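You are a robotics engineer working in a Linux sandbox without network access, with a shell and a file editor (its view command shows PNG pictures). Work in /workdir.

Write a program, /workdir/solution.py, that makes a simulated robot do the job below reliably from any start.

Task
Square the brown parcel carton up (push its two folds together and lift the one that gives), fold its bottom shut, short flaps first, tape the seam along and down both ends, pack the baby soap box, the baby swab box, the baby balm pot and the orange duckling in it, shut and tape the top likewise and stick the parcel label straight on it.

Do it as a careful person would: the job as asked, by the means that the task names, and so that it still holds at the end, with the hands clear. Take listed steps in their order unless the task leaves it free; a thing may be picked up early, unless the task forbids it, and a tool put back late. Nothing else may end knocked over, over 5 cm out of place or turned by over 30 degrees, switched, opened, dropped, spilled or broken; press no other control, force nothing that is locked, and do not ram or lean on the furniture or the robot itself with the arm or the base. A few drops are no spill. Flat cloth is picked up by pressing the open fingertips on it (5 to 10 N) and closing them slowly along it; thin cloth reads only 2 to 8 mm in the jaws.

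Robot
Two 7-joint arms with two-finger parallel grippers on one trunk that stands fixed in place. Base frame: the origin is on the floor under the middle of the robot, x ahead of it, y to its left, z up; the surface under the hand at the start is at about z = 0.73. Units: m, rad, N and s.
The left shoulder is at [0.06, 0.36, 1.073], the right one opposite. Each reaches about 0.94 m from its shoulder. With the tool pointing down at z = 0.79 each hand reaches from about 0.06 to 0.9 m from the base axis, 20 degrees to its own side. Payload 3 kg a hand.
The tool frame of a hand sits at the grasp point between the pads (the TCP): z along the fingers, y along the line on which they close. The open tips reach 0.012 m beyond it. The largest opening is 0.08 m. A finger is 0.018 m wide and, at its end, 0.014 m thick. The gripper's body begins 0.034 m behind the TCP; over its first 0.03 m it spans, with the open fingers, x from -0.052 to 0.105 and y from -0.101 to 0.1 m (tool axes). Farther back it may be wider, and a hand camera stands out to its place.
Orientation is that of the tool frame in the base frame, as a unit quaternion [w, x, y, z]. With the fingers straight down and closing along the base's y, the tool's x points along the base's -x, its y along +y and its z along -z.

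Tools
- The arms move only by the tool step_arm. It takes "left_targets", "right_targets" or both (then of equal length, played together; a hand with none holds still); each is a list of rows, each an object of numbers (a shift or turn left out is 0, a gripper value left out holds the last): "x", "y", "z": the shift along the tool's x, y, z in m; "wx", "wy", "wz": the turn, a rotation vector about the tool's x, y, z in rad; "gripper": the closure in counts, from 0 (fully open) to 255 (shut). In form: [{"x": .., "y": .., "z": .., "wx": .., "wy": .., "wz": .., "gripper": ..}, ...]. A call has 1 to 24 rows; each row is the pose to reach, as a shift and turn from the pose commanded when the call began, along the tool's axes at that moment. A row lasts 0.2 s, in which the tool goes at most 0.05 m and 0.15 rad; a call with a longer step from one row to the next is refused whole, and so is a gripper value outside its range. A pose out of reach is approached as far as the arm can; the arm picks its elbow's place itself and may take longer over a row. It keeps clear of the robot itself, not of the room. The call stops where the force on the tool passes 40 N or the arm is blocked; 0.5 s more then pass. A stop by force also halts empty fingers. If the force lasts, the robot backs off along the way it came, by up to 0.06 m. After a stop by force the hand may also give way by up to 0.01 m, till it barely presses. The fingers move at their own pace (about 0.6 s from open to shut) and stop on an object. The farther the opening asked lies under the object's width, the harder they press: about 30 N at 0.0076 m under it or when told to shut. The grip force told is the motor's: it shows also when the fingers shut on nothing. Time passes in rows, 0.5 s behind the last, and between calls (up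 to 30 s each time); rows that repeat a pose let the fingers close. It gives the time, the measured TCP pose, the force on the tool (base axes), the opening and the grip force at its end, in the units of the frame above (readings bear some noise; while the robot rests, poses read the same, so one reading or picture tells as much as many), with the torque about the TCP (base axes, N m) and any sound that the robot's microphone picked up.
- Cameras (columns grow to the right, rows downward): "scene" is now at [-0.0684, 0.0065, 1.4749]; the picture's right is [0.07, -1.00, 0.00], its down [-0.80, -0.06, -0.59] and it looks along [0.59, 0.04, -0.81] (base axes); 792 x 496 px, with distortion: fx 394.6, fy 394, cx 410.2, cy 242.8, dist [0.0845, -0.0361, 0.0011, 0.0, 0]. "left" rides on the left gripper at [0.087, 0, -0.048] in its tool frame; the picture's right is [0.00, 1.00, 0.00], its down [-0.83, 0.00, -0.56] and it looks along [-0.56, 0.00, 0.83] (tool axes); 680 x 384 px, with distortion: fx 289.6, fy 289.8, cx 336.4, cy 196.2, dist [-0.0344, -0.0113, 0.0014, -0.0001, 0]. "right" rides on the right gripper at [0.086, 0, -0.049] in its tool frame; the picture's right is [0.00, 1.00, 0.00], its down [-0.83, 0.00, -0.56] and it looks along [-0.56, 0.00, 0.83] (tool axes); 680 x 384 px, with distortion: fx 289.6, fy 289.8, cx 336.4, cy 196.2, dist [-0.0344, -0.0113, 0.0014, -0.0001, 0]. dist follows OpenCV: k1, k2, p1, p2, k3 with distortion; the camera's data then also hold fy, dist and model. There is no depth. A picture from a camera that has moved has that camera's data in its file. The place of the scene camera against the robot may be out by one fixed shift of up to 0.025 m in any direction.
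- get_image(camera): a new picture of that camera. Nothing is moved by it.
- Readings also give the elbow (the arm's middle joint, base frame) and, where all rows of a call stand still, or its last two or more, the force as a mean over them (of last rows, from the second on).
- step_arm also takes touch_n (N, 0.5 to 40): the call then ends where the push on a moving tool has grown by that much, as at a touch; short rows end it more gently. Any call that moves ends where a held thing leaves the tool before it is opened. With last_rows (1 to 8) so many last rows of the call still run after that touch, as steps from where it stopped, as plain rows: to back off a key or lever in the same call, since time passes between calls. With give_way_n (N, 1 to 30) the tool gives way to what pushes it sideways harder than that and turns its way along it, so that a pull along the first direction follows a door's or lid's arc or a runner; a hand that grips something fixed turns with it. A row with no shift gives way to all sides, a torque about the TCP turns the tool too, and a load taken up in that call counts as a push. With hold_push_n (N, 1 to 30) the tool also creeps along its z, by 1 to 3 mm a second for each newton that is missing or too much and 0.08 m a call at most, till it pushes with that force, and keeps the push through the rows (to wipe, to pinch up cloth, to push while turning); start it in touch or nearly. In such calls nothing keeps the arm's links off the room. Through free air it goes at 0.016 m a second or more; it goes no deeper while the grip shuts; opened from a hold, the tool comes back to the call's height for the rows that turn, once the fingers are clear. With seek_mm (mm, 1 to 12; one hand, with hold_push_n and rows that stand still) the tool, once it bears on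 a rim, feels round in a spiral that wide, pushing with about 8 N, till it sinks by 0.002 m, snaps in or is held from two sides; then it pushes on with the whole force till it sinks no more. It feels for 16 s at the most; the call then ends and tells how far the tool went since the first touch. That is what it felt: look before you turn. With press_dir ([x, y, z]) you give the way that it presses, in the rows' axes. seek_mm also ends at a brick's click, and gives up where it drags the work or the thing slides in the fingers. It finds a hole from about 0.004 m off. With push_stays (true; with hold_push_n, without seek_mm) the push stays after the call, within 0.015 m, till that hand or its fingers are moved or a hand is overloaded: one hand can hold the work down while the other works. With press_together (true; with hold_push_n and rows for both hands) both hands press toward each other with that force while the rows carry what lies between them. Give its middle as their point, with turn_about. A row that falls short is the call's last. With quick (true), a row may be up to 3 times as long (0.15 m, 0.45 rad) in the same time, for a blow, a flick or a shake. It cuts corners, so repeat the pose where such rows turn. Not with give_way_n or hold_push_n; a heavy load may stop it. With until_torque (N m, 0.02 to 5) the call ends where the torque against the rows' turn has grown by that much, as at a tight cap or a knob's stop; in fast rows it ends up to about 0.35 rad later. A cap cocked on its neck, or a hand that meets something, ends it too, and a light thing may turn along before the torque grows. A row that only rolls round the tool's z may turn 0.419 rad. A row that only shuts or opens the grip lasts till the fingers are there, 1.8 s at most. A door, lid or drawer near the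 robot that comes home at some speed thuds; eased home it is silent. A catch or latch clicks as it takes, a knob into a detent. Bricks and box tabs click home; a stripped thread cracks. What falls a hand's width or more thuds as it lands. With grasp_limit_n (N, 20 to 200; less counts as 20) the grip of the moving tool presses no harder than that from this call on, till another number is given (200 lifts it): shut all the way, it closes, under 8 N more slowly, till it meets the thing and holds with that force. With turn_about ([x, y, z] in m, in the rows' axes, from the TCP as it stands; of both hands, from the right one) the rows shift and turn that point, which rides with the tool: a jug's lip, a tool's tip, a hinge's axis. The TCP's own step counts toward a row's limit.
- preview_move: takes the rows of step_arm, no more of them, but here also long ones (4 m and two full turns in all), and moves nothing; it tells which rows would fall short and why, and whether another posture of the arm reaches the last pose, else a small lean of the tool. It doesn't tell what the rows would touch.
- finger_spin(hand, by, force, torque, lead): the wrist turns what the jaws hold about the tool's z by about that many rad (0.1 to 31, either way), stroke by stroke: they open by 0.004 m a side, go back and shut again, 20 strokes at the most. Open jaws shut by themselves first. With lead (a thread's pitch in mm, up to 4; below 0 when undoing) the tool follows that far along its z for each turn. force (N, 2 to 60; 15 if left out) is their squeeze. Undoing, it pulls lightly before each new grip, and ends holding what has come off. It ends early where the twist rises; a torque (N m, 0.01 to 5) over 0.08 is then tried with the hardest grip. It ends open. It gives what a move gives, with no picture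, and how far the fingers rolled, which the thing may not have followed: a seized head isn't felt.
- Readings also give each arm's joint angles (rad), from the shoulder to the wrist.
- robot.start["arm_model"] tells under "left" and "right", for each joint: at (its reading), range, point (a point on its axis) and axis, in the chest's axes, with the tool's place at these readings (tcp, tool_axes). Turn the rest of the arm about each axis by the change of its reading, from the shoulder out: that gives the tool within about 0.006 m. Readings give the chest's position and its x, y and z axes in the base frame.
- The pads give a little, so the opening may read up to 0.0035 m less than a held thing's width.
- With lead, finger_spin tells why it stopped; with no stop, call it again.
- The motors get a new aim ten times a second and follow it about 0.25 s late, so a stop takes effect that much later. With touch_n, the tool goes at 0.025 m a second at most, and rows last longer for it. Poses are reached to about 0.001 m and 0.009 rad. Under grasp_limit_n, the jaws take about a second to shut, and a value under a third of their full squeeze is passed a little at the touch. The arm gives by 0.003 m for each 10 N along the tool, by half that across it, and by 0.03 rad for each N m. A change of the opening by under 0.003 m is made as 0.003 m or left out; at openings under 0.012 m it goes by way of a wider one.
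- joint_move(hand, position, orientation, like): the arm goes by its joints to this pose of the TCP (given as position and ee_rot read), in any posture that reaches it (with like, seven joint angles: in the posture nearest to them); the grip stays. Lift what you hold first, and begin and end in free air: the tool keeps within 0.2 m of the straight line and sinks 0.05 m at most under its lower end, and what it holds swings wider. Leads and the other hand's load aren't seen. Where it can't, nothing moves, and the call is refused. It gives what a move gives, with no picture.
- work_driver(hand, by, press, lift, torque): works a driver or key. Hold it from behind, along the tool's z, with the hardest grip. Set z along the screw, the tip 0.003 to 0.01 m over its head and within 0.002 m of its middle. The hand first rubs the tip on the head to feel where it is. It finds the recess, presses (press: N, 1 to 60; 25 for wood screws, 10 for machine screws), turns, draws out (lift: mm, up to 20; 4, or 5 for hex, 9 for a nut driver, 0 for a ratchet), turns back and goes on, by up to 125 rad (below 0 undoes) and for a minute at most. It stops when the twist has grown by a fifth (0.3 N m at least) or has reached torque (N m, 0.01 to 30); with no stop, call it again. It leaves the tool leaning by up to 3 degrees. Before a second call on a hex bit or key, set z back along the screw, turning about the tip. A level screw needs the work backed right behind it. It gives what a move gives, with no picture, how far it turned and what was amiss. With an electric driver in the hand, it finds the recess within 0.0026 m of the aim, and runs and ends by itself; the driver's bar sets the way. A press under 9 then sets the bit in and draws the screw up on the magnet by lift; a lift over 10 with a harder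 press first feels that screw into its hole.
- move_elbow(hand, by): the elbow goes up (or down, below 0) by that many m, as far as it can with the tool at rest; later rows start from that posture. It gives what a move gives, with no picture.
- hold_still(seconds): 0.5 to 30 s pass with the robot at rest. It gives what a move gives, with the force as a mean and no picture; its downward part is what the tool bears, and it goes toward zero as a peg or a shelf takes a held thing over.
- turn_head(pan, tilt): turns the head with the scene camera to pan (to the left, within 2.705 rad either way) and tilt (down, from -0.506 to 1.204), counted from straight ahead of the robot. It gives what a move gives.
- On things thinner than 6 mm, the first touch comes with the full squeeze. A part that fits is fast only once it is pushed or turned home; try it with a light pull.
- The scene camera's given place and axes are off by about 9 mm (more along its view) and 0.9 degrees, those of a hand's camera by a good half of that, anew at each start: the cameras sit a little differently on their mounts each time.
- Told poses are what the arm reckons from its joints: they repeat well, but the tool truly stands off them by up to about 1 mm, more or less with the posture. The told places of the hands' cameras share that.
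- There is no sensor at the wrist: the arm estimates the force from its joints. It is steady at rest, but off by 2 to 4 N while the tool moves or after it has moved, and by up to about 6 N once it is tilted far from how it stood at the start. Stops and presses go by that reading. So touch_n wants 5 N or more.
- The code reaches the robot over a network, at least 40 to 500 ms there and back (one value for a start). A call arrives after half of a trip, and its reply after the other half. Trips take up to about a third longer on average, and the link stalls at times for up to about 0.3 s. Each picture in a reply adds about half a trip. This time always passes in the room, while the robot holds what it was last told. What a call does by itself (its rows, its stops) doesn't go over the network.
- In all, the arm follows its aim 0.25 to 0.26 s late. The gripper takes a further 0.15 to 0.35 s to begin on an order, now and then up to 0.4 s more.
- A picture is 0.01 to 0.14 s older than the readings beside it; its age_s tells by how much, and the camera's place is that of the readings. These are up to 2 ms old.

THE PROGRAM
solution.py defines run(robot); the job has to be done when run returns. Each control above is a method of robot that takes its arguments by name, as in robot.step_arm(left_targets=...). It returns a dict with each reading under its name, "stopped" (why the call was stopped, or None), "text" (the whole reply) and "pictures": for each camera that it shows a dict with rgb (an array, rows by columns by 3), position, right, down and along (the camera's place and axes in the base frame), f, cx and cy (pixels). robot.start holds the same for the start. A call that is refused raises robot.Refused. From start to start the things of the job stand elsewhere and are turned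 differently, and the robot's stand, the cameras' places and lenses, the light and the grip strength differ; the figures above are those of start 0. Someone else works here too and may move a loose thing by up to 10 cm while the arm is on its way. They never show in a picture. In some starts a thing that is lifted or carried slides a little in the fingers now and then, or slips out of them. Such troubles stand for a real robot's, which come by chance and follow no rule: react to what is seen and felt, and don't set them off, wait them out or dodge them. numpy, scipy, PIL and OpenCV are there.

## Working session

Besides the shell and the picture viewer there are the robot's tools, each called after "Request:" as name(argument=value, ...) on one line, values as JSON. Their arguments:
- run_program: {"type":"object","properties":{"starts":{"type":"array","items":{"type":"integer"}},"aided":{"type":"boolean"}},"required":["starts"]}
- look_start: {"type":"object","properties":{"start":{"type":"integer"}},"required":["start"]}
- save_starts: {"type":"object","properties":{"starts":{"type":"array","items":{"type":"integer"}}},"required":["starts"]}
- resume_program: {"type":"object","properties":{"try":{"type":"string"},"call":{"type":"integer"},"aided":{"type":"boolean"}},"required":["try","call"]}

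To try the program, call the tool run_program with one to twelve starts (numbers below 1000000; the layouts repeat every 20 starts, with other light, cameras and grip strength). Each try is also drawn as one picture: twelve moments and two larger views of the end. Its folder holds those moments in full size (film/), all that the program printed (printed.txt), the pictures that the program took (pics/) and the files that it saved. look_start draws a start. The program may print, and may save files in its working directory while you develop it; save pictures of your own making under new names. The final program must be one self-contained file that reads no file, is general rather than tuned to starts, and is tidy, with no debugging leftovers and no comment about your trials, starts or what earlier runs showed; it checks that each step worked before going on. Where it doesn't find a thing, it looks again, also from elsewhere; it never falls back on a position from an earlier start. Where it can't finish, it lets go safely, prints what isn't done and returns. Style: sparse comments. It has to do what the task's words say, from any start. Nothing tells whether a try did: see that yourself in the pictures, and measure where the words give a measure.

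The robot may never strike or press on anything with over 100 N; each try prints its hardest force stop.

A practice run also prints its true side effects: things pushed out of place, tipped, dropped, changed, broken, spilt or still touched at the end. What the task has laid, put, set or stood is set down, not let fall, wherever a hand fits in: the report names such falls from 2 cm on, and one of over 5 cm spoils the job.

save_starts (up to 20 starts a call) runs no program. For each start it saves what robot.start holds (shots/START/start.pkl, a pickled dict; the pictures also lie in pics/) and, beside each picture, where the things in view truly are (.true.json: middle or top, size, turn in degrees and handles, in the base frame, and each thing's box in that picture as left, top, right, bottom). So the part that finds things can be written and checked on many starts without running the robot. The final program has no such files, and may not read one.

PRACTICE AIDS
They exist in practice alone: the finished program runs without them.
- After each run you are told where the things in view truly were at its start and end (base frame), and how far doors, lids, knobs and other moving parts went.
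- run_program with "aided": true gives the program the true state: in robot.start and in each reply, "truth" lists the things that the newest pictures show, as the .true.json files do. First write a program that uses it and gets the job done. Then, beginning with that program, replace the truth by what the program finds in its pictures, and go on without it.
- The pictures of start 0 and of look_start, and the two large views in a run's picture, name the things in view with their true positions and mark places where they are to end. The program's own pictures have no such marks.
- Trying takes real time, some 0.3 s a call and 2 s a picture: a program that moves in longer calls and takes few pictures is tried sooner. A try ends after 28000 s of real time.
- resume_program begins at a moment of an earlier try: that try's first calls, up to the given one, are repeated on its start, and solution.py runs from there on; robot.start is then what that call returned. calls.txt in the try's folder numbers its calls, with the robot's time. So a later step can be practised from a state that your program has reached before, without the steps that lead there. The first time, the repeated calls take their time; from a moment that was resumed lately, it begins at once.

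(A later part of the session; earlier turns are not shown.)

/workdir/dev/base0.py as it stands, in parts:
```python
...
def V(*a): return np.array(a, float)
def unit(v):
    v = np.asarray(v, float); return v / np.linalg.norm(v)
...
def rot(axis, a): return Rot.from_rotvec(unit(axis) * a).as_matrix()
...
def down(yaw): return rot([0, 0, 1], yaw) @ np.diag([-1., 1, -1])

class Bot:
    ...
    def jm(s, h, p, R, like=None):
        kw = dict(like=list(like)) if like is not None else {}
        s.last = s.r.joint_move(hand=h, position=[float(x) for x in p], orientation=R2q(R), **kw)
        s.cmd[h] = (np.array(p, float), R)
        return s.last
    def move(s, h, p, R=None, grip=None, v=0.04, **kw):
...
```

Request:
run_program(starts=[5], aided=true)

```text
start 5: the program ran to its end; ended at 32 s after 22 calls; force stops 0; side effects: none; picture: runs/003_start5/film.png
truly, at the start (base frame, m): brown parcel carton middle [0.363, -0.131, 0.732], turned 0.0 degrees; baby soap box middle [0.385, 0.268, 0.754], turned -38.0 degrees; brown parcel carton inside top [0.363, -0.18, 0.808], turned 0.0 degrees; baby swab box middle [0.43, 0.137, 0.759], turned -28.0 degrees; baby balm pot middle [0.339, 0.194, 0.758], turned -122.0 degrees; orange duckling middle [0.476, 0.212, 0.761], turned 168.0 degrees; parcel label middle [0.613, 0.176, 0.805], turned -76.0 degrees; label feeder middle [0.638, 0.182, 0.767], turned -76.0 degrees; gift board middle [0.409, 0.203, 0.734], turned -122.0 degrees; brown parcel carton back bottom flap middle [0.513, -0.225, 0.741], turned to 0.0 degrees (shut 90.0, open 0.0); brown parcel carton back wall middle [0.513, -0.131, 0.741], turned to 178.0 degrees (shut 90.0, open 0.0); brown parcel carton back top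 flap middle [0.513, -0.037, 0.741], turned to 0.0 degrees (shut 90.0, open 0.0); brown parcel carton right top flap middle [0.544, -0.041, 0.734], turned to -0.0 degrees (shut 90.0, open 0.0); brown parcel carton front bottom flap middle [0.363, -0.224, 0.732], turned to 0.0 degrees (shut 90.0, open 0.0); brown parcel carton left bottom flap middle [0.333, -0.22, 0.738], turned to 0.0 degrees (shut 90.0, open 0.0); brown parcel carton front top flap middle [0.364, -0.037, 0.732], turned to 0.0 degrees (shut 90.0, open 0.0)
truly, at the end (base frame, m): brown parcel carton middle [0.363, -0.131, 0.732], turned 0.0 degrees; baby soap box middle [0.385, 0.268, 0.754], turned -38.0 degrees; brown parcel carton inside top [0.363, -0.18, 0.808], turned 0.0 degrees; baby swab box middle [0.43, 0.137, 0.759], turned -28.0 degrees; baby balm pot middle [0.339, 0.194, 0.758], turned -122.0 degrees; orange duckling middle [0.476, 0.212, 0.761], turned 168.0 degrees; parcel label middle [0.613, 0.176, 0.805], turned -76.0 degrees; blue tape gun middle [0.435, -0.472, 0.759], turned -11.0 degrees; gift board middle [0.409, 0.203, 0.734], turned -122.0 degrees; label feeder middle [0.638, 0.182, 0.767], turned -76.0 degrees; brown parcel carton front top flap middle [0.364, -0.037, 0.732], turned to 0.0 degrees (shut 90.0, open 0.0); brown parcel carton back top flap middle [0.513, -0.037, 0.741], turned to 0.0 degrees (shut 90.0, open 0.0); brown parcel carton left top flap middle [0.333, -0.041, 0.738], turned to 0.0 degrees (shut 90.0, open 0.0); brown parcel carton front bottom flap middle [0.363, -0.224, 0.732], turned to 0.0 degrees (shut 90.0, open 0.0); brown parcel carton right top flap middle [0.544, -0.041, 0.734], turned to -0.0 degrees (shut 90.0, open 0.0); brown parcel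 carton left bottom flap middle [0.333, -0.22, 0.738], turned to 0.0 degrees (shut 90.0, open 0.0)
truly, parts that move: brown parcel carton back bottom flap turns from 90 (shut) to 0 (open) degrees: 0 at the start, 0 to 0 on the way, 0 at the end; brown parcel carton back wall turns from 90 (shut) to 0 (open) degrees: 178 at the start, 178 to 178 on the way, 178 at the end; brown parcel carton back top flap turns from 90 (shut) to 0 (open) degrees: 0 at the start, 0 to 0 on the way, 0 at the end; brown parcel carton right top flap turns from 90 (shut) to 0 (open) degrees: -0 at the start, -0 to -0 on the way, -0 at the end; brown parcel carton front bottom flap turns from 90 (shut) to 0 (open) degrees: 0 at the start, 0 to 0 on the way, 0 at the end; brown parcel carton left bottom flap turns from 90 (shut) to 0 (open) degrees: 0 at the start, 0 to 0 on the way, 0 at the end; brown parcel carton front top flap turns from 90 (shut) to 0 (open) degrees: 0 at the start, 0 to 0 on the way, 0 at the end; brown parcel carton left wall turns from 90 (shut) to 0 (open) degrees: 2 at the start, 2 to 2 on the way, 2 at the end
op_z': [0.73, 0.805]}
{'name': 'brown parcel carton back bottom flap', 'centre': [0.513, -0.225, 0.741], 'handles': [[0.547, -0.254, 0.741]], 'moves': 'turns', 'axis': [1.0, 0.0, 0.0], 'pivot': [0.513, -0.186, 0.741], 'now': 0.0, 'shut_open': [90.0, 0.0]}
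{'name': 'brown parcel carton right bottom flap', 'centre': [0.543, -0.221, 0.734], 'handles': [[0.519, -0.25, 0.734]], 'moves': 'turns', 'axis': [-1.0, 0.0, -0.03], 'pivot': [0.543, -0.182, 0.734], 'now': -0.0, 'shut_open': [90.0, 0.0]}
{'name': 'brown parcel carton front bottom flap', 'centre': [0.363, -0.224, 0.732], 'handles': [[0.329, -0.254, 0.732]], 'moves': 'turns', 'axis': [-1.0, 0.0, 0.0], 'pivot': [0.363, -0.186, 0.732], 'now': 0.0, 'shut_open': [90.0, 0.0]}
{'name': 'gift board', 'centre': [0.409, 0.203, 0.734], 'size': [0.19, 0.21, 0.008], 'yaw': -122.0, 'tilt': 0, 'foot_top_z': [0.73, 0.738]}
{'name': 'brown parcel carton left bottom flap', 'centre': [0.333, -0.22, 0.738], 'handles': [[0.357, -0.25, 0.739]], 'moves': 'turns', 'axis': [1.0, 0.0, 0.03], 'pivot': [0.333, -0.182, 0.738], 'now': 0.0, 'shut_open': [90.0, 0.0]}
{'name': 'brown parcel carton back wall', 'centre': [0.513, -0.131, 0.741], 'moves': 'turns', 'axis': [0.0, -1.0, 0.0], 'pivot': [0.618, -0.131, 0.739], 'now': 178.0, 'shut_open': [90.0, 0.0]}
{'name': 'brown parcel carton left wall', 'centre': [0.333, -0.13, 0.738], 'moves': 'turns', 'axis': [0.0, -1.0, 0.0], 'pivot': [0.408, -0.131, 0.739], 'now': 2.0, 'shut_open': [90.0, 0.0]}
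right [ 0.463 -0.526  0.87 ] [0.4624, -0.5261, 0.8695] [-0.452, 0.084, 0.028, 2.564, 0.342, 0.579, -2.159] dict_keys(['stopped', 'text', 'taken', 'truth', 'pictures']) None
right [ 0.461 -0.396  0.876] [0.4614, -0.3957, 0.8753] [-1.419, -1.328, 1.637, 2.623, 1.351, 1.11, 0.623] dict_keys(['stopped', 'text', 'taken', 'truth', 'pictures']) None
right [ 0.385 -0.505  0.875] [0.3848, -0.5047, 0.8748] [-0.991, -0.19, 0.656, 2.883, 0.937, 0.38, -1.703] dict_keys(['stopped', 'text', 'taken', 'truth', 'pictures']) None
left [0.556 0.169 0.885] [0.5565, 0.1693, 0.8854] [0.857, 0.229, -0.497, 2.459, -0.426, 0.206, 0.99] dict_keys(['stopped', 'text', 'taken', 'truth', 'pictures']) None
left [0.612 0.252 0.89 ] [0.6117, 0.2519, 0.8903] [-0.44, 0.346, 0.574, 2.234, 0.401, 0.562, -1.686] dict_keys(['stopped', 'text', 'taken', 'truth', 'pictures']) None
left [0.419 0.2   0.9  ] [0.4191, 0.2, 0.9006] [0.335, 0.052, 0.026, 2.454, 0.166, 1.049, 0.246] dict_keys(['stopped', 'text', 'taken', 'truth', 'pictures']) None
```

```bash
cd /workdir; ls -R runs/003_start5 | head -80; cat runs/003_start5/calls.txt; head -c 6000 runs/003_start5/printed.txt; grep gun runs/003_start5/printed.txt
```

```text
runs/003_start5:
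calls.txt
film
film.png
pics
printed.txt
solution.py

runs/003_start5/film:
00_0s.png
01_5s.png
02_5s.png
03_12s.png
04_12s.png
05_21s.png
06_21s.png
07_28s.png
08_28s.png
09_31s.png
10_31s.png
11_32s.png

runs/003_start5/pics:
000_left.json
000_left.png
000_right.json
000_right.png
000_scene.json
000_scene.png
003_right.json
003_right.png
006_right.json
006_right.png
008_right.json
008_right.png
010_right.json
010_right.png
013_right.json
013_right.png
015_right.json
015_right.png
018_right.json
018_right.png
020_left.json
020_left.png
023_left.json
023_left.png
025_left.json
025_left.png
026_scene.json
026_scene.png
1 1.2 s step_arm
2 3.5 s joint_move
3 3.6 s get_image
4 5.0 s joint_move
5 5.1 s get_image
6 6.6 s joint_move
7 6.7 s get_image
8 8.9 s joint_move
9 9.0 s get_image
10 12.4 s joint_move
11 12.5 s get_image
12 17.0 s joint_move
13 17.1 s get_image
14 21.0 s joint_move
15 21.1 s get_image
16 23.1 s joint_move
17 23.2 s get_image
18 27.8 s joint_move
19 27.9 s get_image
20 31.2 s joint_move
21 31.3 s get_image
22 31.4 s get_image
['Refused', 'start']
time_s: 1.2
left_position: [0.5402, 0.3223, 0.9953]
left_ee_rot: [0.001, 0.001, 1.0, -0.001]
left_wrist_force: [0.7, -0.1, -1.4]
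left_wrist_torque: [0.16, 0.02, 0.09]
left_opening: 0.0801
left_grip_force: 0.0
left_joint angles: [0.098, -0.098, -0.021, 2.395, 0.0, 0.843, 0.075]
left_elbow: [0.1109, 0.3569, 1.396]
right_position: [0.5561, -0.233, 1.0583]
right_ee_rot: [0.0, -0.001, 1.0, 0.0]
right_wrist_force: [0.1, 0.7, 0.5]
right_wrist_torque: [-0.05, 0.01, 0.0]
right_opening: 0.0801
right_grip_force: 0.0
right_joint angles: [0.155, -0.091, 0.094, 2.21, 0.01, 1.023, 0.243]
right_elbow: [0.1109, -0.3439, 1.395]
left joints allow a turn about the tool's z of: [3.665, -1.92]
chest position: [-0.0, -0.0002, 1.073]
chest axes: [[1.0, 0.0001, 0.0], [-0.0001, 1.0, 0.0002], [0.0, -0.0002, 1.0]]
head pan, tilt: [0.161, 0.955] dict_keys([])
right [ 0.678 -0.18   0.965] [0.6783, -0.1795, 0.9652] [1.131, 0.428, -0.771, 2.231, 0.522, 0.002, -0.024] dict_keys(['stopped', 'text', 'taken', 'truth', 'pictures']) None
taken
{'name': 'brown parcel carton', 'centre': [0.363, -0.131, 0.732], 'size': [0.21, 0.111, 0.004], 'yaw': 0.0, 'tilt': 0, 'foot_top_z': [0.73, 0.733]}
{'name': 'baby soap box', 'centre': [0.385, 0.268, 0.754], 'size': [0.08, 0.052, 0.032], 'yaw': -38.0, 'tilt': 0, 'foot_top_z': [0.738, 0.77]}
{'name': 'brown parcel carton inside', 'top': [0.363, -0.18, 0.808], 'size': [0.198, 0.138], 'yaw': 0.0}
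{'name': 'baby swab box', 'centre': [0.43, 0.137, 0.759], 'size': [0.074, 0.048, 0.042], 'yaw': -28.0, 'tilt': 0, 'foot_top_z': [0.738, 0.78]}
{'name': 'baby balm pot', 'centre': [0.339, 0.194, 0.758], 'size': [0.051, 0.051, 0.04], 'yaw': -122.0, 'tilt': 0, 'foot_top_z': [0.738, 0.778]}
{'name': 'orange duckling', 'centre': [0.476, 0.212, 0.761], 'size': [0.051, 0.04, 0.047], 'yaw': 168.0, 'tilt': 0, 'foot_top_z': [0.738, 0.785]}
{'name': 'parcel label', 'centre': [0.613, 0.176, 0.805], 'size': [0.076, 0.114, 0.0], 'yaw': -76.0, 'tilt': 0, 'foot_top_z': [0.804, 0.806]}
{'name': 'parcel leaflet', 'centre': [0.872, -0.144, 0.863], 'size': [0.42, 0.193, 0.265], 'yaw': -83.0, 'tilt': 0, 'foot_top_z': [0.73, 0.995]}
{'name': 'brown parcel carton back bottom flap', 'centre': [0.513, -0.225, 0.741], 'handles': [[0.547, -0.254, 0.741]], 'moves': 'turns', 'axis': [1.0, 0.0, 0.0], 'pivot': [0.513, -0.186, 0.741], 'now': 0.0, 'shut_open': [90.0, 0.0]}
{'name': 'brown parcel carton back wall', 'centre': [0.513, -0.131, 0.741], 'moves': 'turns', 'axis': [0.0, -1.0, 0.0], 'pivot': [0.618, -0.131, 0.739], 'now': 178.0, 'shut_open': [90.0, 0.0]}
{'name': 'label feeder', 'centre': [0.638, 0.182, 0.767], 'size': [0.12, 0.118, 0.075], 'yaw': -76.0, 'tilt': 0, 'foot_top_z': [0.73, 0.805]}
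{'name': 'brown parcel carton right top flap', 'centre': [0.544, -0.041, 0.734], 'handles': [[0.544, -0.011, 0.734]], 'moves': 'turns', 'axis': [1.0, 0.0, 0.03], 'pivot': [0.543, -0.079, 0.734], 'now': -0.0, 'shut_open': [90.0, 0.0]}
{'name': 'brown parcel carton back top flap', 'centre': [0.513, -0.037, 0.741], 'handles': [[0.513, -0.007, 0.741]], 'moves': 'turns', 'axis': [-1.0, 0.0, 0.0], 'pivot': [0.513, -0.075, 0.741], 'now': 0.0, 'shut_open': [90.0, 0.0]}
{'name': 'gift board', 'centre': [0.409, 0.203, 0.734], 'size': [0.19, 0.21, 0.008], 'yaw': -122.0, 'tilt': 0, 'foot_top_z': [0.73, 0.738]}
{'name': 'brown parcel carton front bottom flap', 'centre': [0.363, -0.224, 0.732], 'handles': [[0.329, -0.254, 0.732]], 'moves': 'turns', 'axis': [-1.0, 0.0, 0.0], 'pivot': [0.363, -0.186, 0.732], 'now': 0.0, 'shut_open': [90.0, 0.0]}
{'name': 'brown parcel carton left bottom flap', 'centre': [0.333, -0.22, 0.738], 'handles': [[0.357, -0.25, 0.739]], 'moves': 'turns', 'axis': [1.0, 0.0, 0.03], 'pivot': [0.333, -0.182, 0.738], 'now': 0.0, 'shut_open': [90.0, 0.0]}
right [ 0.757 -0.12   0.972] [0.7565, -0.1199, 0.9727] [1.18, 0.763, -0.859, 1.847, 0.892, 0.161, -0.18] dict_keys(['stopped', 'text', 'taken', 'truth', 'pictures']) None
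right [ 0.757 -0.26   0.972] [0.7563, -0.2603, 0.973] [0.759, 0.525, -0.534, 1.974, 1.004, 0.014, -0.62] dict_keys(['stopped', 'text', 'taken', 'truth', 'pictures']) None
right [ 0.462 -0.47   0.902] [0.4614, -0.4701, 0.9025] [0.045, 0.096, -0.281, 2.391, -0.072, 1.04, -0.188] dict_keys(['stopped', 'text', 'taken', 'truth', 'pictures']) None
{'name': 'brown parcel carton', 'centre': [0.363, -0.131, 0.732], 'size': [0.21, 0.111, 0.004], 'yaw': 0.0, 'tilt': 0, 'foot_top_z': [0.73, 0.733]}
{'name': 'baby soap box', 'centre': [0.385, 0.268, 0.754], 'size': [0.08, 0.052, 0.032], 'yaw': -38.0, 'tilt': 0, 'foot_top_z': [0.738, 0.77]}
{'name': 'brown parcel carton inside', 'top': [0.363, -0.18, 0.808], 'size': [0.198, 0.138], 'yaw': 0.0}
{'name': 'baby swab box', 'centre': [0.43, 0.137, 0.759], 'size': [0.074, 0.048, 0.042], 'yaw': -28.0, 'tilt': 0, 'foot_top_z': [0.738, 0.78]}
{'name': 'baby balm pot', 'centre': [0.339, 0.194, 0.758], 'size': [0.051, 0.051, 0.04], 'yaw': -122.0, 'tilt': 0, 'foot_top_z': [0.738, 0.778]}
{'name': 'orange duckling', 'centre': [0.476, 0.212, 0.761], 'size': [0.051, 0.04, 0.047], 'yaw': 168.0, 'tilt': 0, 'foot_top_z': [0.738, 0.785]}
{'name': 'parcel label', 'centre': [0.613, 0.176, 0.805], 'size': [0.076, 0.114, 0.0], 'yaw': -76.0, 'tilt': 0, 'foot_top_z': [0.804, 0.806]}
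{'name': 'blue tape gun', 'centre': [0.435, -0.472, 0.759], 'size': [0.307, 0.125, 0.058], 'yaw': -11.0, 'tilt': 0, 'foot_top_z': [0.73, 0.788], 'handles': [[0.34, -0.471, 0.759]]}
{'name': 'label feeder', 'centre': [0.638, 0.182, 0.767], 'size': [0.12, 0.118, 0.075], 'yaw': -76.0, 'tilt': 0, 'foot_top_z': [0.73, 0.805]}
{'name': 'brown parcel carton back bottom flap', 'centre': [0.513, -0.225, 0.741], 'handles': [[0.547, -0.254, 0.741]], 'moves': 'turns', 'axis': [1.0, 0.0, 0.0], 'pivot': [0.513, -0.186, 0.741], 'now': 0.0, 'shut_open': [90.0, 0.0]}
{'name': 'brown parcel carton right bottom flap', 'centre': [0.543, -0.221, 0.734], 'handles': [[0.519, -0.25, 0.734]], 'moves': 'turns', 'axis': [-1.0,{'name': 'blue tape gun', 'centre': [0.435, -0.472, 0.759], 'size': [0.307, 0.125, 0.058], 'yaw': -11.0, 'tilt': 0, 'foot_top_z': [0.73, 0.788], 'handles': [[0.34, -0.471, 0.759]]}
```

View /workdir/runs/003_start5/film.png

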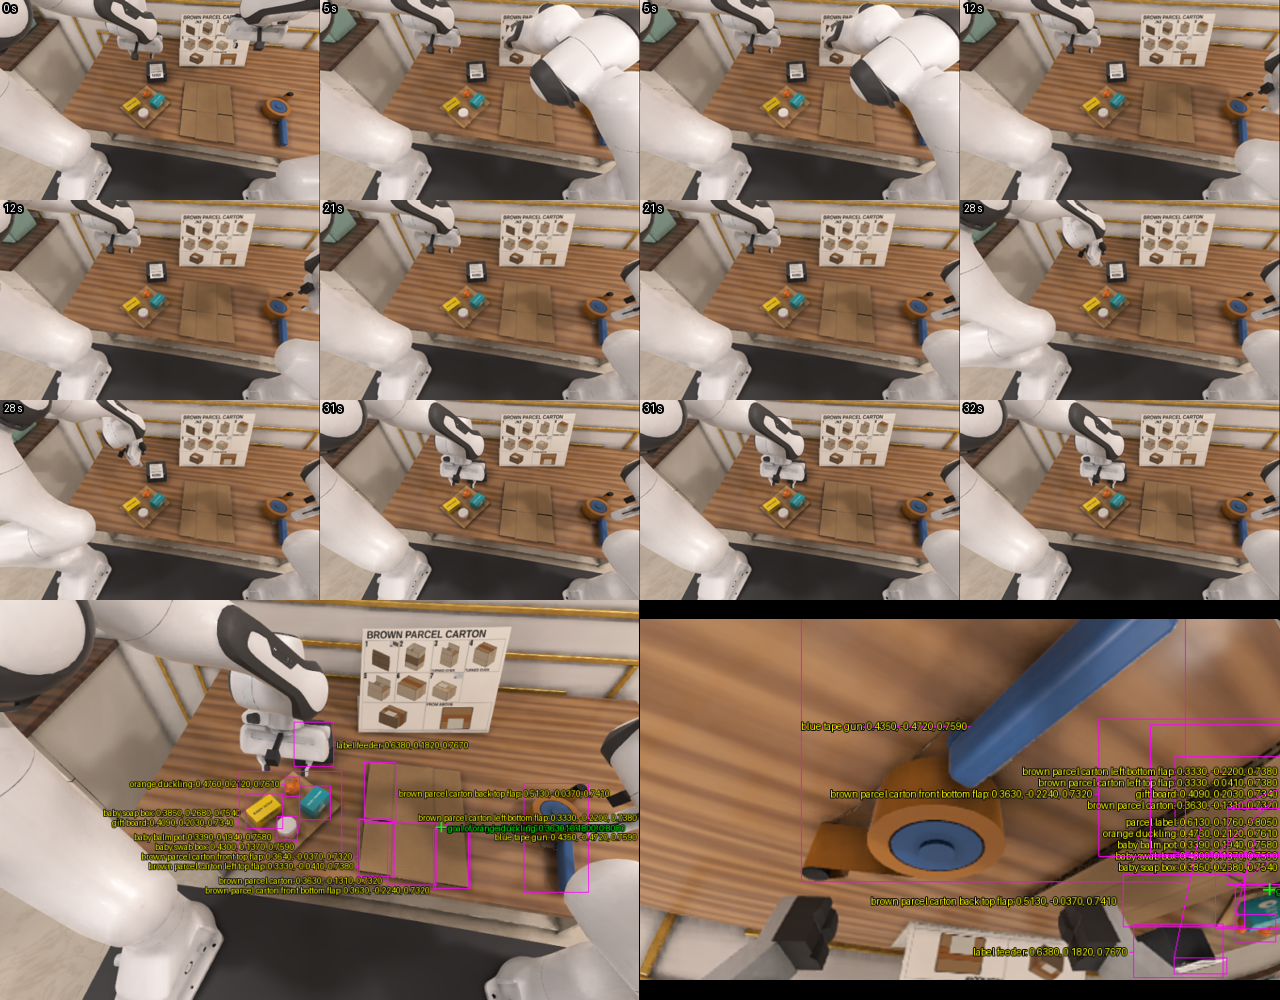

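```bash
cd /workdir; cat > dev/mont.py <<'EOF'
import sys,cv2,numpy as np
# mont.py out cols scale [rot] files...
out=sys.argv[1]; cols=int(sys.argv[2]); sc=float(sys.argv[3]); fs=sys.argv[4:]
ims=[]
for f in fs:
    r=f.endswith(':r'); f=f[:-2] if r else f
    im=cv2.imread(f)
    if r: im=im[::-1,::-1].copy()
    im=cv2.resize(im,None,fx=sc,fy=sc,interpolation=cv2.INTER_CUBIC if sc>1 else cv2.INTER_AREA)
    cv2.putText(im,f.split('/')[-1][:-4],(4,14),0,0.5,(0,255,255),1)
    ims.append(im)
H=max(i.shape[0] for i in ims);W=max(i.shape[1] for i in ims)
rows=(len(ims)+cols-1)//cols
G=np.zeros((rows*H,cols*W,3),np.uint8)
for k,i in enumerate(ims): G[k//cols*H:k//cols*H+i.shape[0],k%cols*W:k%cols*W+i.shape[1]]=i
cv2.imwrite(out,G)
EOF
P=runs/003_start5/pics; python3 dev/mont.py /tmp/a.png 1 2 $P/003_right.png:r $P/006_right.png:r; python3 dev/mont.py /tmp/b.png 2 1.4 $P/010_right.png:r $P/013_right.png:r $P/015_right.png:r $P/018_right.png:r;  python3 dev/mont.py /tmp/c.png 2 1.4 $P/020_left.png:r $P/023_left.png:r $P/025_left.png:r $P/008_right.png:r
```

```text
(no output)
```

View /tmp/a.png

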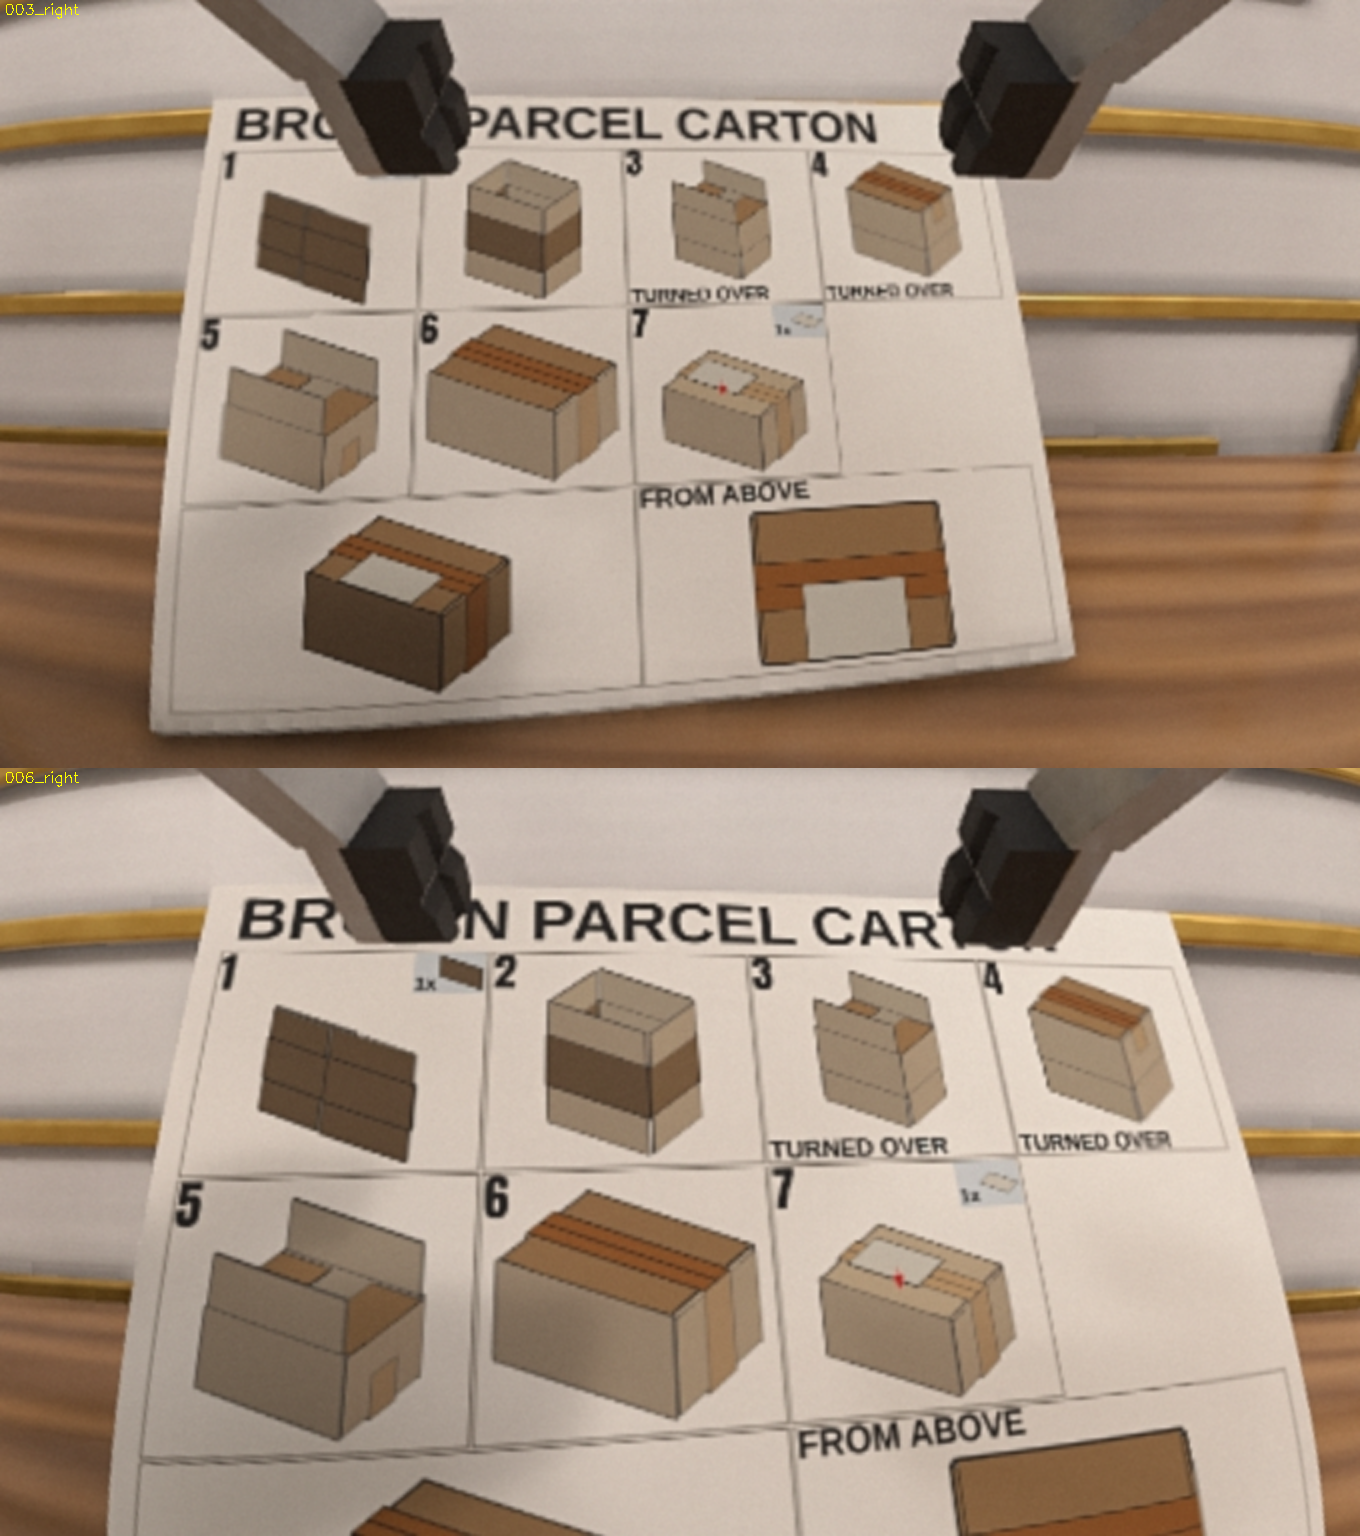

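View /tmp/b.png

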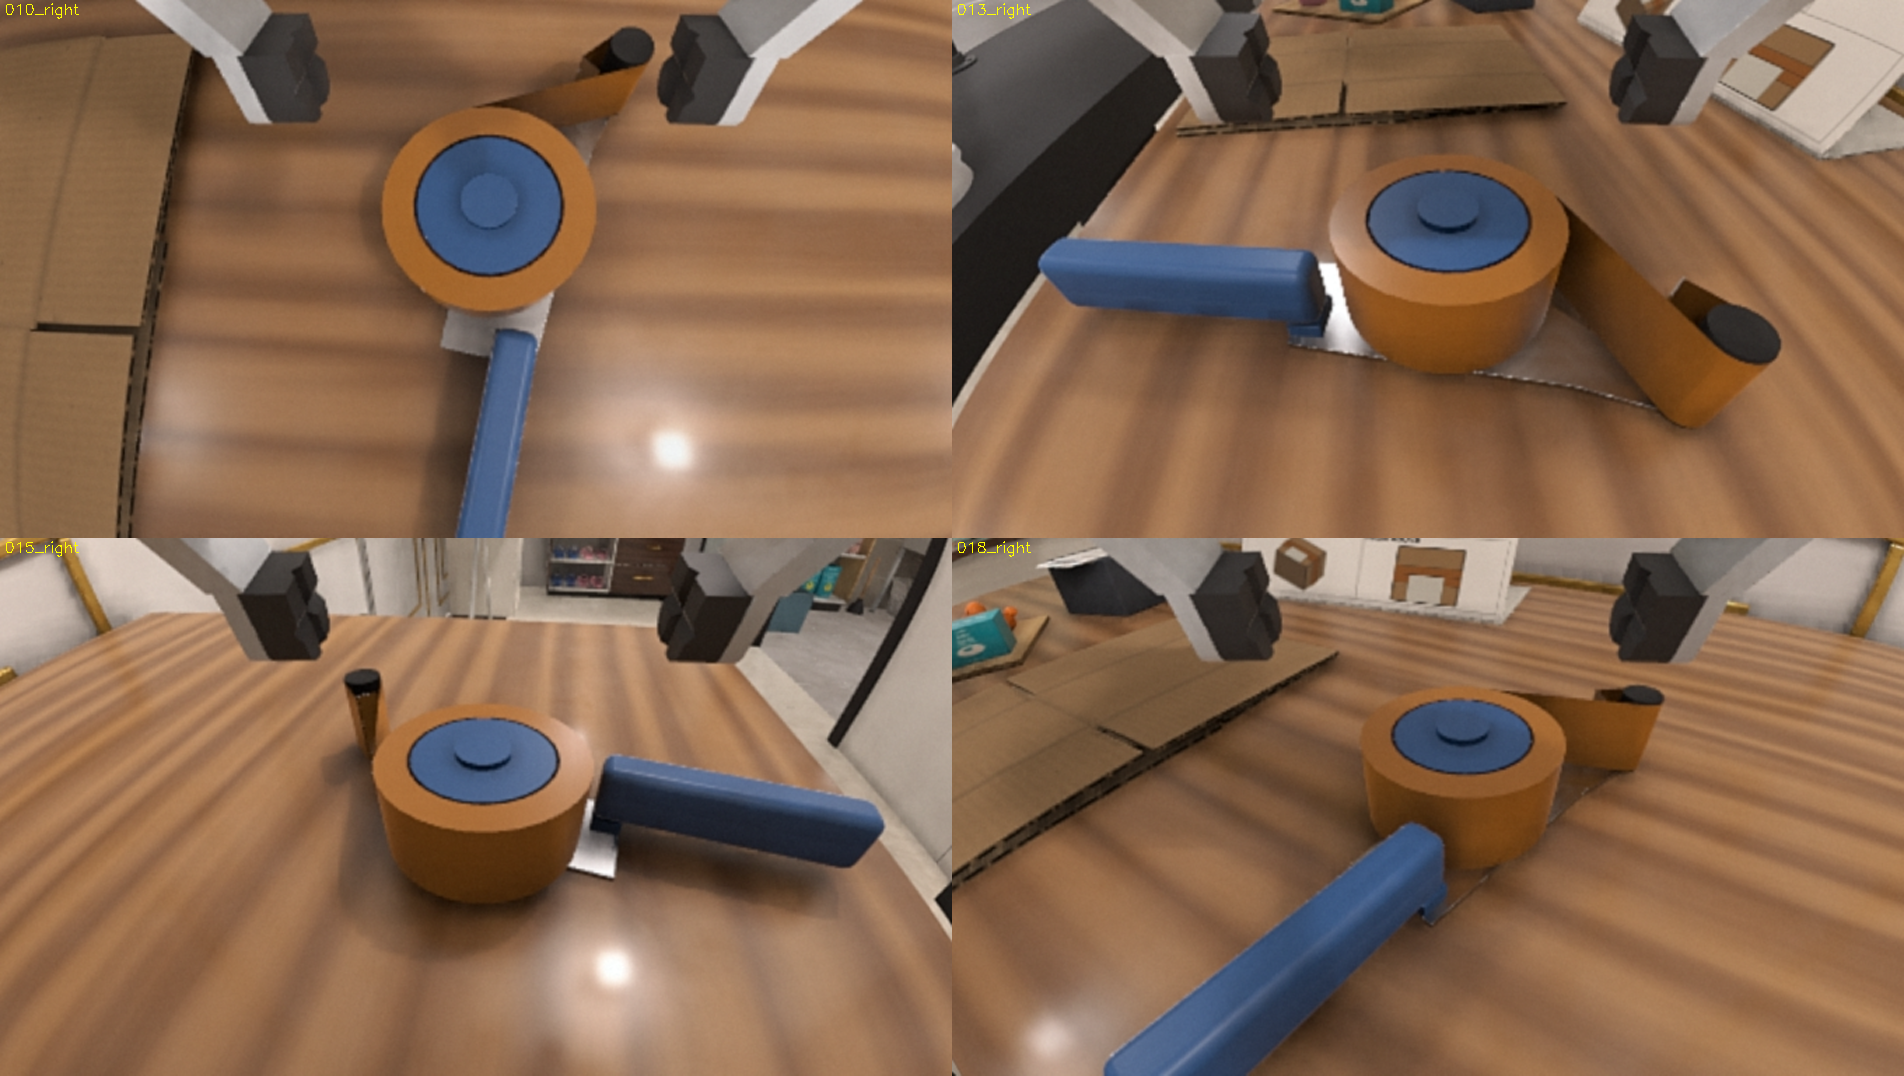

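View /tmp/c.png

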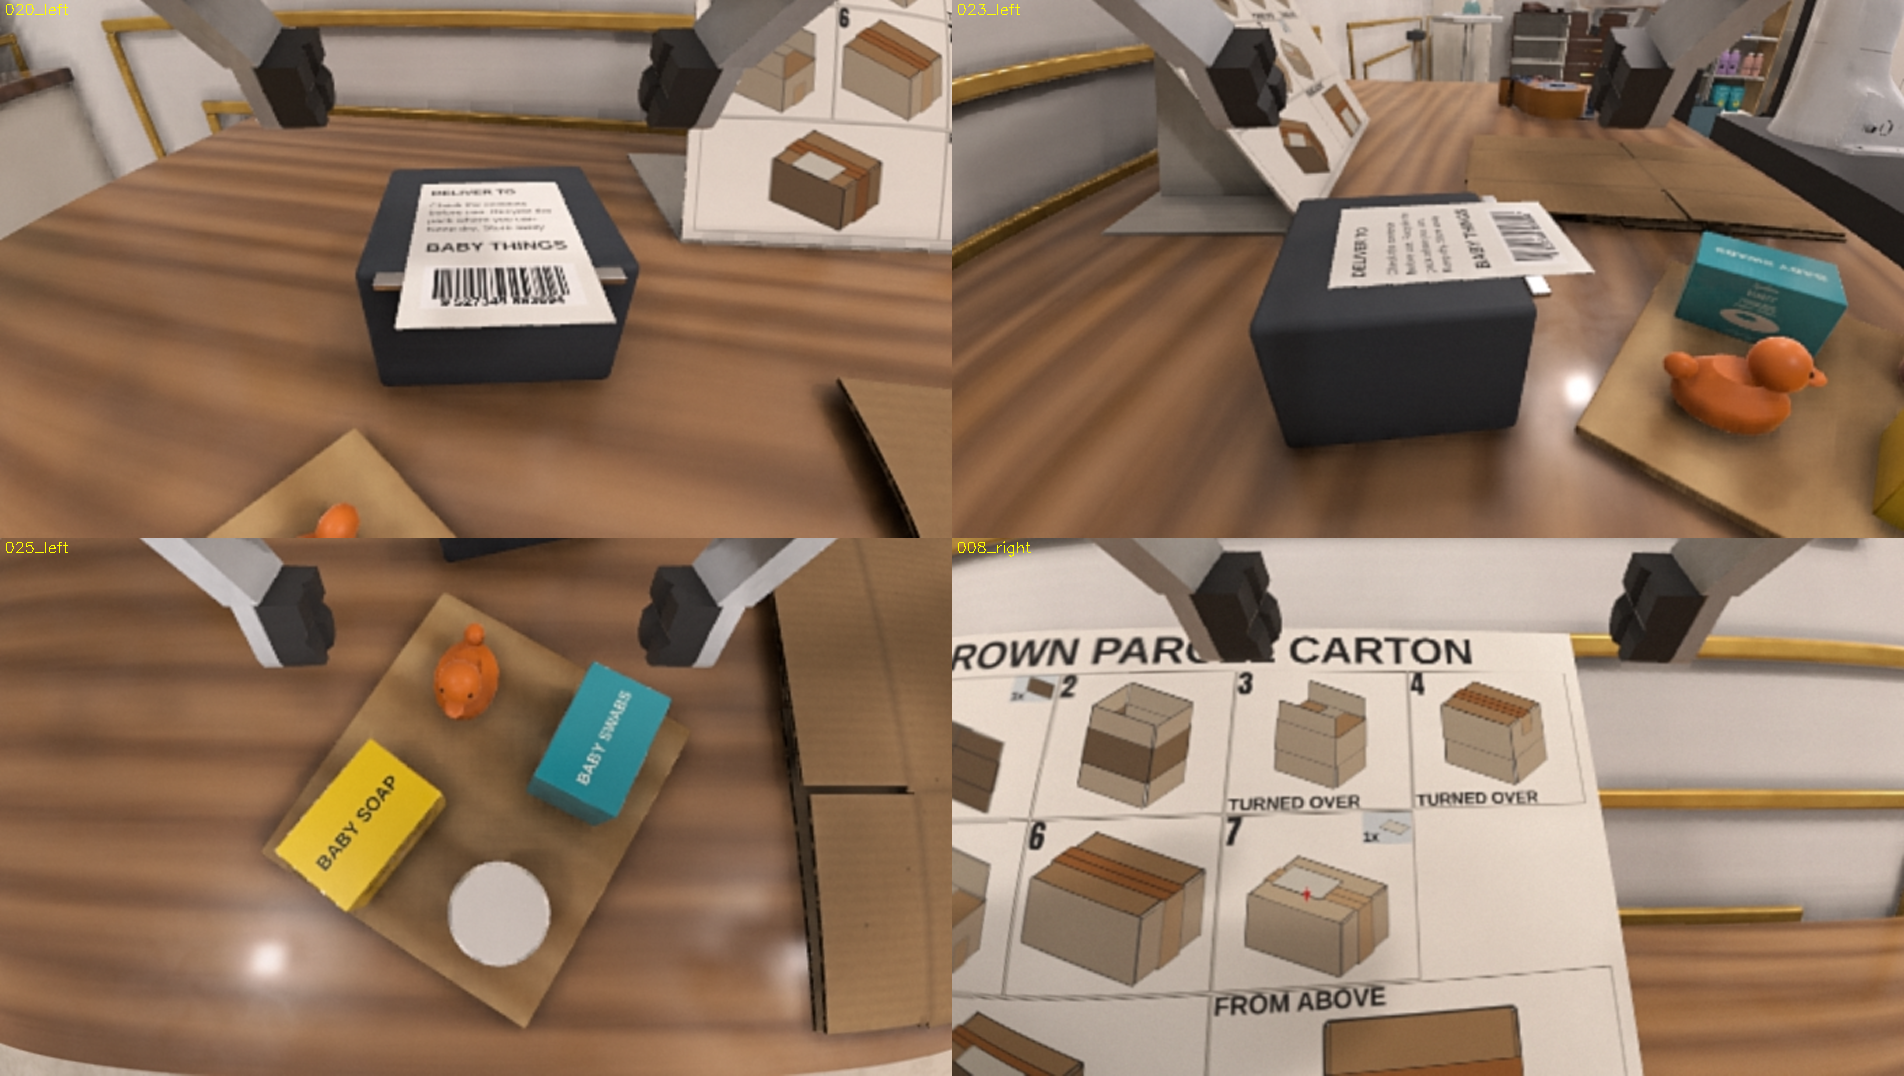

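```bash
cd /workdir/dev && cat >> base0.py <<'EOF'

def campose(eye, target, up=(0,0,1)):
    a = unit(np.asarray(target)-eye)
    d = unit(np.asarray(up,float) - a*np.dot(up,a))
    r = np.cross(d, a)
    C = np.column_stack([r,d,a])
    Ct = np.column_stack([[0,1,0],unit([-0.83,0,-0.56]),unit([-0.56,0,0.83])])
    R = C@Ct.T
    return np.asarray(eye)-R@V(0.087,0,-0.048), R
EOF
cat > e2.py <<'EOF'
def run(robot):
    b = Bot(robot)
    def look(h, eye, tgt, up=(0,0,1), jm=True):
        p,R = campose(V(*eye),V(*tgt),up)
        try:
            b.jm(h,p,R) if jm else b.move(h,p,R)
        except robot.Refused as e:
            print('refused',e); return
        r=robot.get_image(camera=h)
        print(h, p.round(3), b.last[h+'_position'], b.last[h+'_joint angles'], b.last['stopped'])
        return r
    look('right',(0.56,-0.53,0.93),(0.565,-0.53,0.73),(1,0,0))
    look('right',(0.56,-0.53,0.895),(0.565,-0.53,0.73),(1,0,0))
    look('right',(0.44,-0.48,1.0),(0.445,-0.48,0.73),(0,1,0))
    look('right',(0.59,-0.42,0.83),(0.57,-0.52,0.76))
    look('right',(0.59,-0.42,0.93),(0.57,-0.52,0.76))
    look('right',(0.68,-0.5,0.86),(0.57,-0.52,0.76))
    b.jm('right',V(0.5,-0.2,1.0),down(0))
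    b.jm('left',V(0.5,0.1,0.95),down(0))
    b.move('left',V(0.5,0.1,0.95),grip=255)
    look('right',(0.5,-0.25,1.02),(0.5,0.1,1.02))
    b.move('left',V(0.5,0.1,0.95),down(np.pi/2),grip=255)
    robot.get_image(camera='right')
    b.move('left',V(0.5,0.1,0.95),down(0),grip=255)
    P=V(0.55,0.46,0.86)
    b.move('left',P)
    for ax,angs in (((0,1,0),(0,15,25,35,50,-15,-30,-45,-55,-65,-75)),((1,0,0),(20,30,45,-20,-30,-45))):
        for a in angs:
            R=down(0)@rot(ax,np.radians(a))
            b.move('left',P,R)
            r=b.move('left',V(P[0],P[1],0.73),touch_n=6)
            print(ax,a,r['left_position'],round(r['left_position'][2]-0.73,4),r['left_wrist_force'],r['left_wrist_torque'],r['stopped'], 'truth' in r)
            b.move('left',P)
    print(r['text'])
EOF
cat base0.py e2.py > ../solution.py
```

```text
(no output)
```

Request:
run_program(starts=[5], aided=true)

```text
start 5: the program ran to its end; ended at 164 s after 72 calls; force stops 2, the hardest at 40 N; side effects: none; picture: runs/004_start5/film.png
truly, at the start (base frame, m): brown parcel carton middle [0.363, -0.131, 0.732], turned 0.0 degrees; baby soap box middle [0.385, 0.268, 0.754], turned -38.0 degrees; brown parcel carton inside top [0.363, -0.18, 0.808], turned 0.0 degrees; baby swab box middle [0.43, 0.137, 0.759], turned -28.0 degrees; baby balm pot middle [0.339, 0.194, 0.758], turned -122.0 degrees; orange duckling middle [0.476, 0.212, 0.761], turned 168.0 degrees; parcel label middle [0.613, 0.176, 0.805], turned -76.0 degrees; label feeder middle [0.638, 0.182, 0.767], turned -76.0 degrees; gift board middle [0.409, 0.203, 0.734], turned -122.0 degrees; brown parcel carton back bottom flap middle [0.513, -0.225, 0.741], turned to 0.0 degrees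 (shut 90.0, open 0.0); brown parcel carton back wall middle [0.513, -0.131, 0.741], turned to 178.0 degrees (shut 90.0, open 0.0); brown parcel carton back top flap middle [0.513, -0.037, 0.741], turned to 0.0 degrees (shut 90.0, open 0.0); brown parcel carton right top flap middle [0.544, -0.041, 0.734], turned to -0.0 degrees (shut 90.0, open 0.0); brown parcel carton front bottom flap middle [0.363, -0.224, 0.732], turned to 0.0 degrees (shut 90.0, open 0.0); brown parcel carton left bottom flap middle [0.333, -0.22, 0.738], turned to 0.0 degrees (shut 90.0, open 0.0); brown parcel carton front top flap middle [0.364, -0.037, 0.732], turned to 0.0 degrees (shut 90.0, open 0.0)
truly, at the end (base frame, m): brown parcel carton middle [0.363, -0.131, 0.732], turned 0.0 degrees; baby soap box middle [0.385, 0.268, 0.754], turned -38.0 degrees; brown parcel carton inside top [0.363, -0.18, 0.808], turned 0.0 degrees; baby swab box middle [0.43, 0.137, 0.759], turned -28.0 degrees; baby balm pot middle [0.339, 0.194, 0.758], turned -122.0 degrees; orange duckling middle [0.476, 0.212, 0.761], turned 168.0 degrees; parcel label middle [0.613, 0.176, 0.805], turned -76.0 degrees; label feeder middle [0.638, 0.182, 0.767], turned -76.0 degrees; gift board middle [0.409, 0.203, 0.734], turned -122.0 degrees; brown parcel carton back wall middle [0.513, -0.131, 0.741], turned to 178.0 degrees (shut 90.0, open 0.0); brown parcel carton back bottom flap middle [0.513, -0.225, 0.741], turned to 0.0 degrees (shut 90.0, open 0.0); brown parcel carton back top flap middle [0.513, -0.037, 0.741], turned to 0.0 degrees (shut 90.0, open 0.0); brown parcel carton right top flap middle [0.544, -0.041, 0.734], turned to -0.0 degrees (shut 90.0, open 0.0); brown parcel carton front bottom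 flap middle [0.363, -0.224, 0.732], turned to 0.0 degrees (shut 90.0, open 0.0); brown parcel carton left wall middle [0.333, -0.13, 0.738], turned to 2.0 degrees (shut 90.0, open 0.0); brown parcel carton left bottom flap middle [0.333, -0.22, 0.738], turned to 0.0 degrees (shut 90.0, open 0.0)
truly, parts that move: brown parcel carton back bottom flap turns from 90 (shut) to 0 (open) degrees: 0 at the start, 0 to 0 on the way, 0 at the end; brown parcel carton back wall turns from 90 (shut) to 0 (open) degrees: 178 at the start, 178 to 178 on the way, 178 at the end; brown parcel carton back top flap turns from 90 (shut) to 0 (open) degrees: 0 at the start, 0 to 0 on the way, 0 at the end; brown parcel carton right top flap turns from 90 (shut) to 0 (open) degrees: -0 at the start, -0 to -0 on the way, -0 at the end; brown parcel carton front bottom flap turns from 90 (shut) to 0 (open) degrees: 0 at the start, 0 to 0 on the way, 0 at the end; brown parcel carton left bottom flap turns from 90 (shut) to 0 (open) degrees: 0 at the start, 0 to 0 on the way, 0 at the end; brown parcel carton front top flap turns from 90 (shut) to 0 (open) degrees: 0 at the start, 0 to 0 on the way, 0 at the end; brown parcel carton left top flap turns from 90 (shut) to 0 (open) degrees: 0 at the start, 0 to 0 on the way, 0 at the end
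4603, 0.7462] 0.0162 [1.1, 1.7, 1.9] [-0.04, -0.01, -0.02] stopped in row 4 (left hand): the force on the tool changed by as much as was asked; the commanded pose now lies on the row's line, as far along as the tool got True
(1, 0, 0) 30 [0.5503, 0.4595, 0.7472] 0.0172 [1.4, 0.8, 3.1] [0.23, 0.18, 0.06] stopped in row 4 (left hand): the force on the tool changed by as much as was asked; the commanded pose now lies on the row's line, as far along as the tool got True
(1, 0, 0) 45 [0.5499, 0.4606, 0.7718] 0.0418 [0.0, 2.9, 1.1] [0.01, 0.01, 0.08] stopped in row 3 (left hand): the force on the tool passed its limit at 40 N (the readings are from after the stop); the commanded pose is now the measured one True
(1, 0, 0) -20 [0.5494, 0.4603, 0.7463] 0.0163 [-2.6, 0.8, 0.7] [-0.01, -0.24, -0.22] stopped in row 4 (left hand): the force on the tool changed by as much as was asked; the commanded pose now lies on the row's line, as far along as the tool got True
(1, 0, 0) -30 [0.5495, 0.46, 0.7478] 0.0178 [-0.8, 0.5, 1.1] [-0.18, -0.15, -0.18] stopped in row 4 (left hand): the force on the tool changed by as much as was asked; the commanded pose now lies on the row's line, as far along as the tool got True
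(1, 0, 0) -45 [0.5508, 0.4603, 0.7708] 0.0408 [-3.0, -0.2, -5.2] [0.48, -0.6, -0.36] stopped in row 3 (left hand): the force on the tool passed its limit at 40 N (the readings are from after the stop); the commanded pose is now the measured one True
time_s: 163.1
left_position: [0.5508, 0.4603, 0.7708]
left_ee_rot: [-0.001, 0.0, 0.925, 0.381]
left_wrist_force: [-3.0, -0.2, -5.2]
left_wrist_torque: [0.48, -0.6, -0.36]
left_opening: 0.0
left_grip_force: 0.1
left_joint angles: [0.595, 0.648, -0.613, 2.274, -0.883, 0.564, 0.887]
left_elbow: [0.289, 0.2619, 1.285]
right_position: [0.4999, -0.1618, 1.0655]
right_ee_rot: [0.334, -0.623, 0.625, 0.331]
right_wrist_force: [-2.1, 2.3, 0.0]
right_wrist_torque: [0.08, -0.19, -0.45]
right_opening: 0.0801
right_grip_force: 0.0
right_joint angles: [1.644, -1.25, -1.419, 2.536, -0.482, 0.637, -0.993]
right_elbow: [0.1631, -0.649, 1.1852]
left joints allow a turn about the tool's z of: [4.712, -2.443]
chest position: [0.0001, 0.0, 1.073]
chest axes: [[1.0, 0.0, -0.0001], [0.0, 1.0, 0.0], [0.0001, 0.0, 1.0]]
head pan, tilt: [0.161, 0.955]
stops so far: 2, the hardest at 40 N
stopped in row 3 (left hand): the force on the tool passed its limit at 40 N (the readings are from after the stop); the commanded pose is now the measured one
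```

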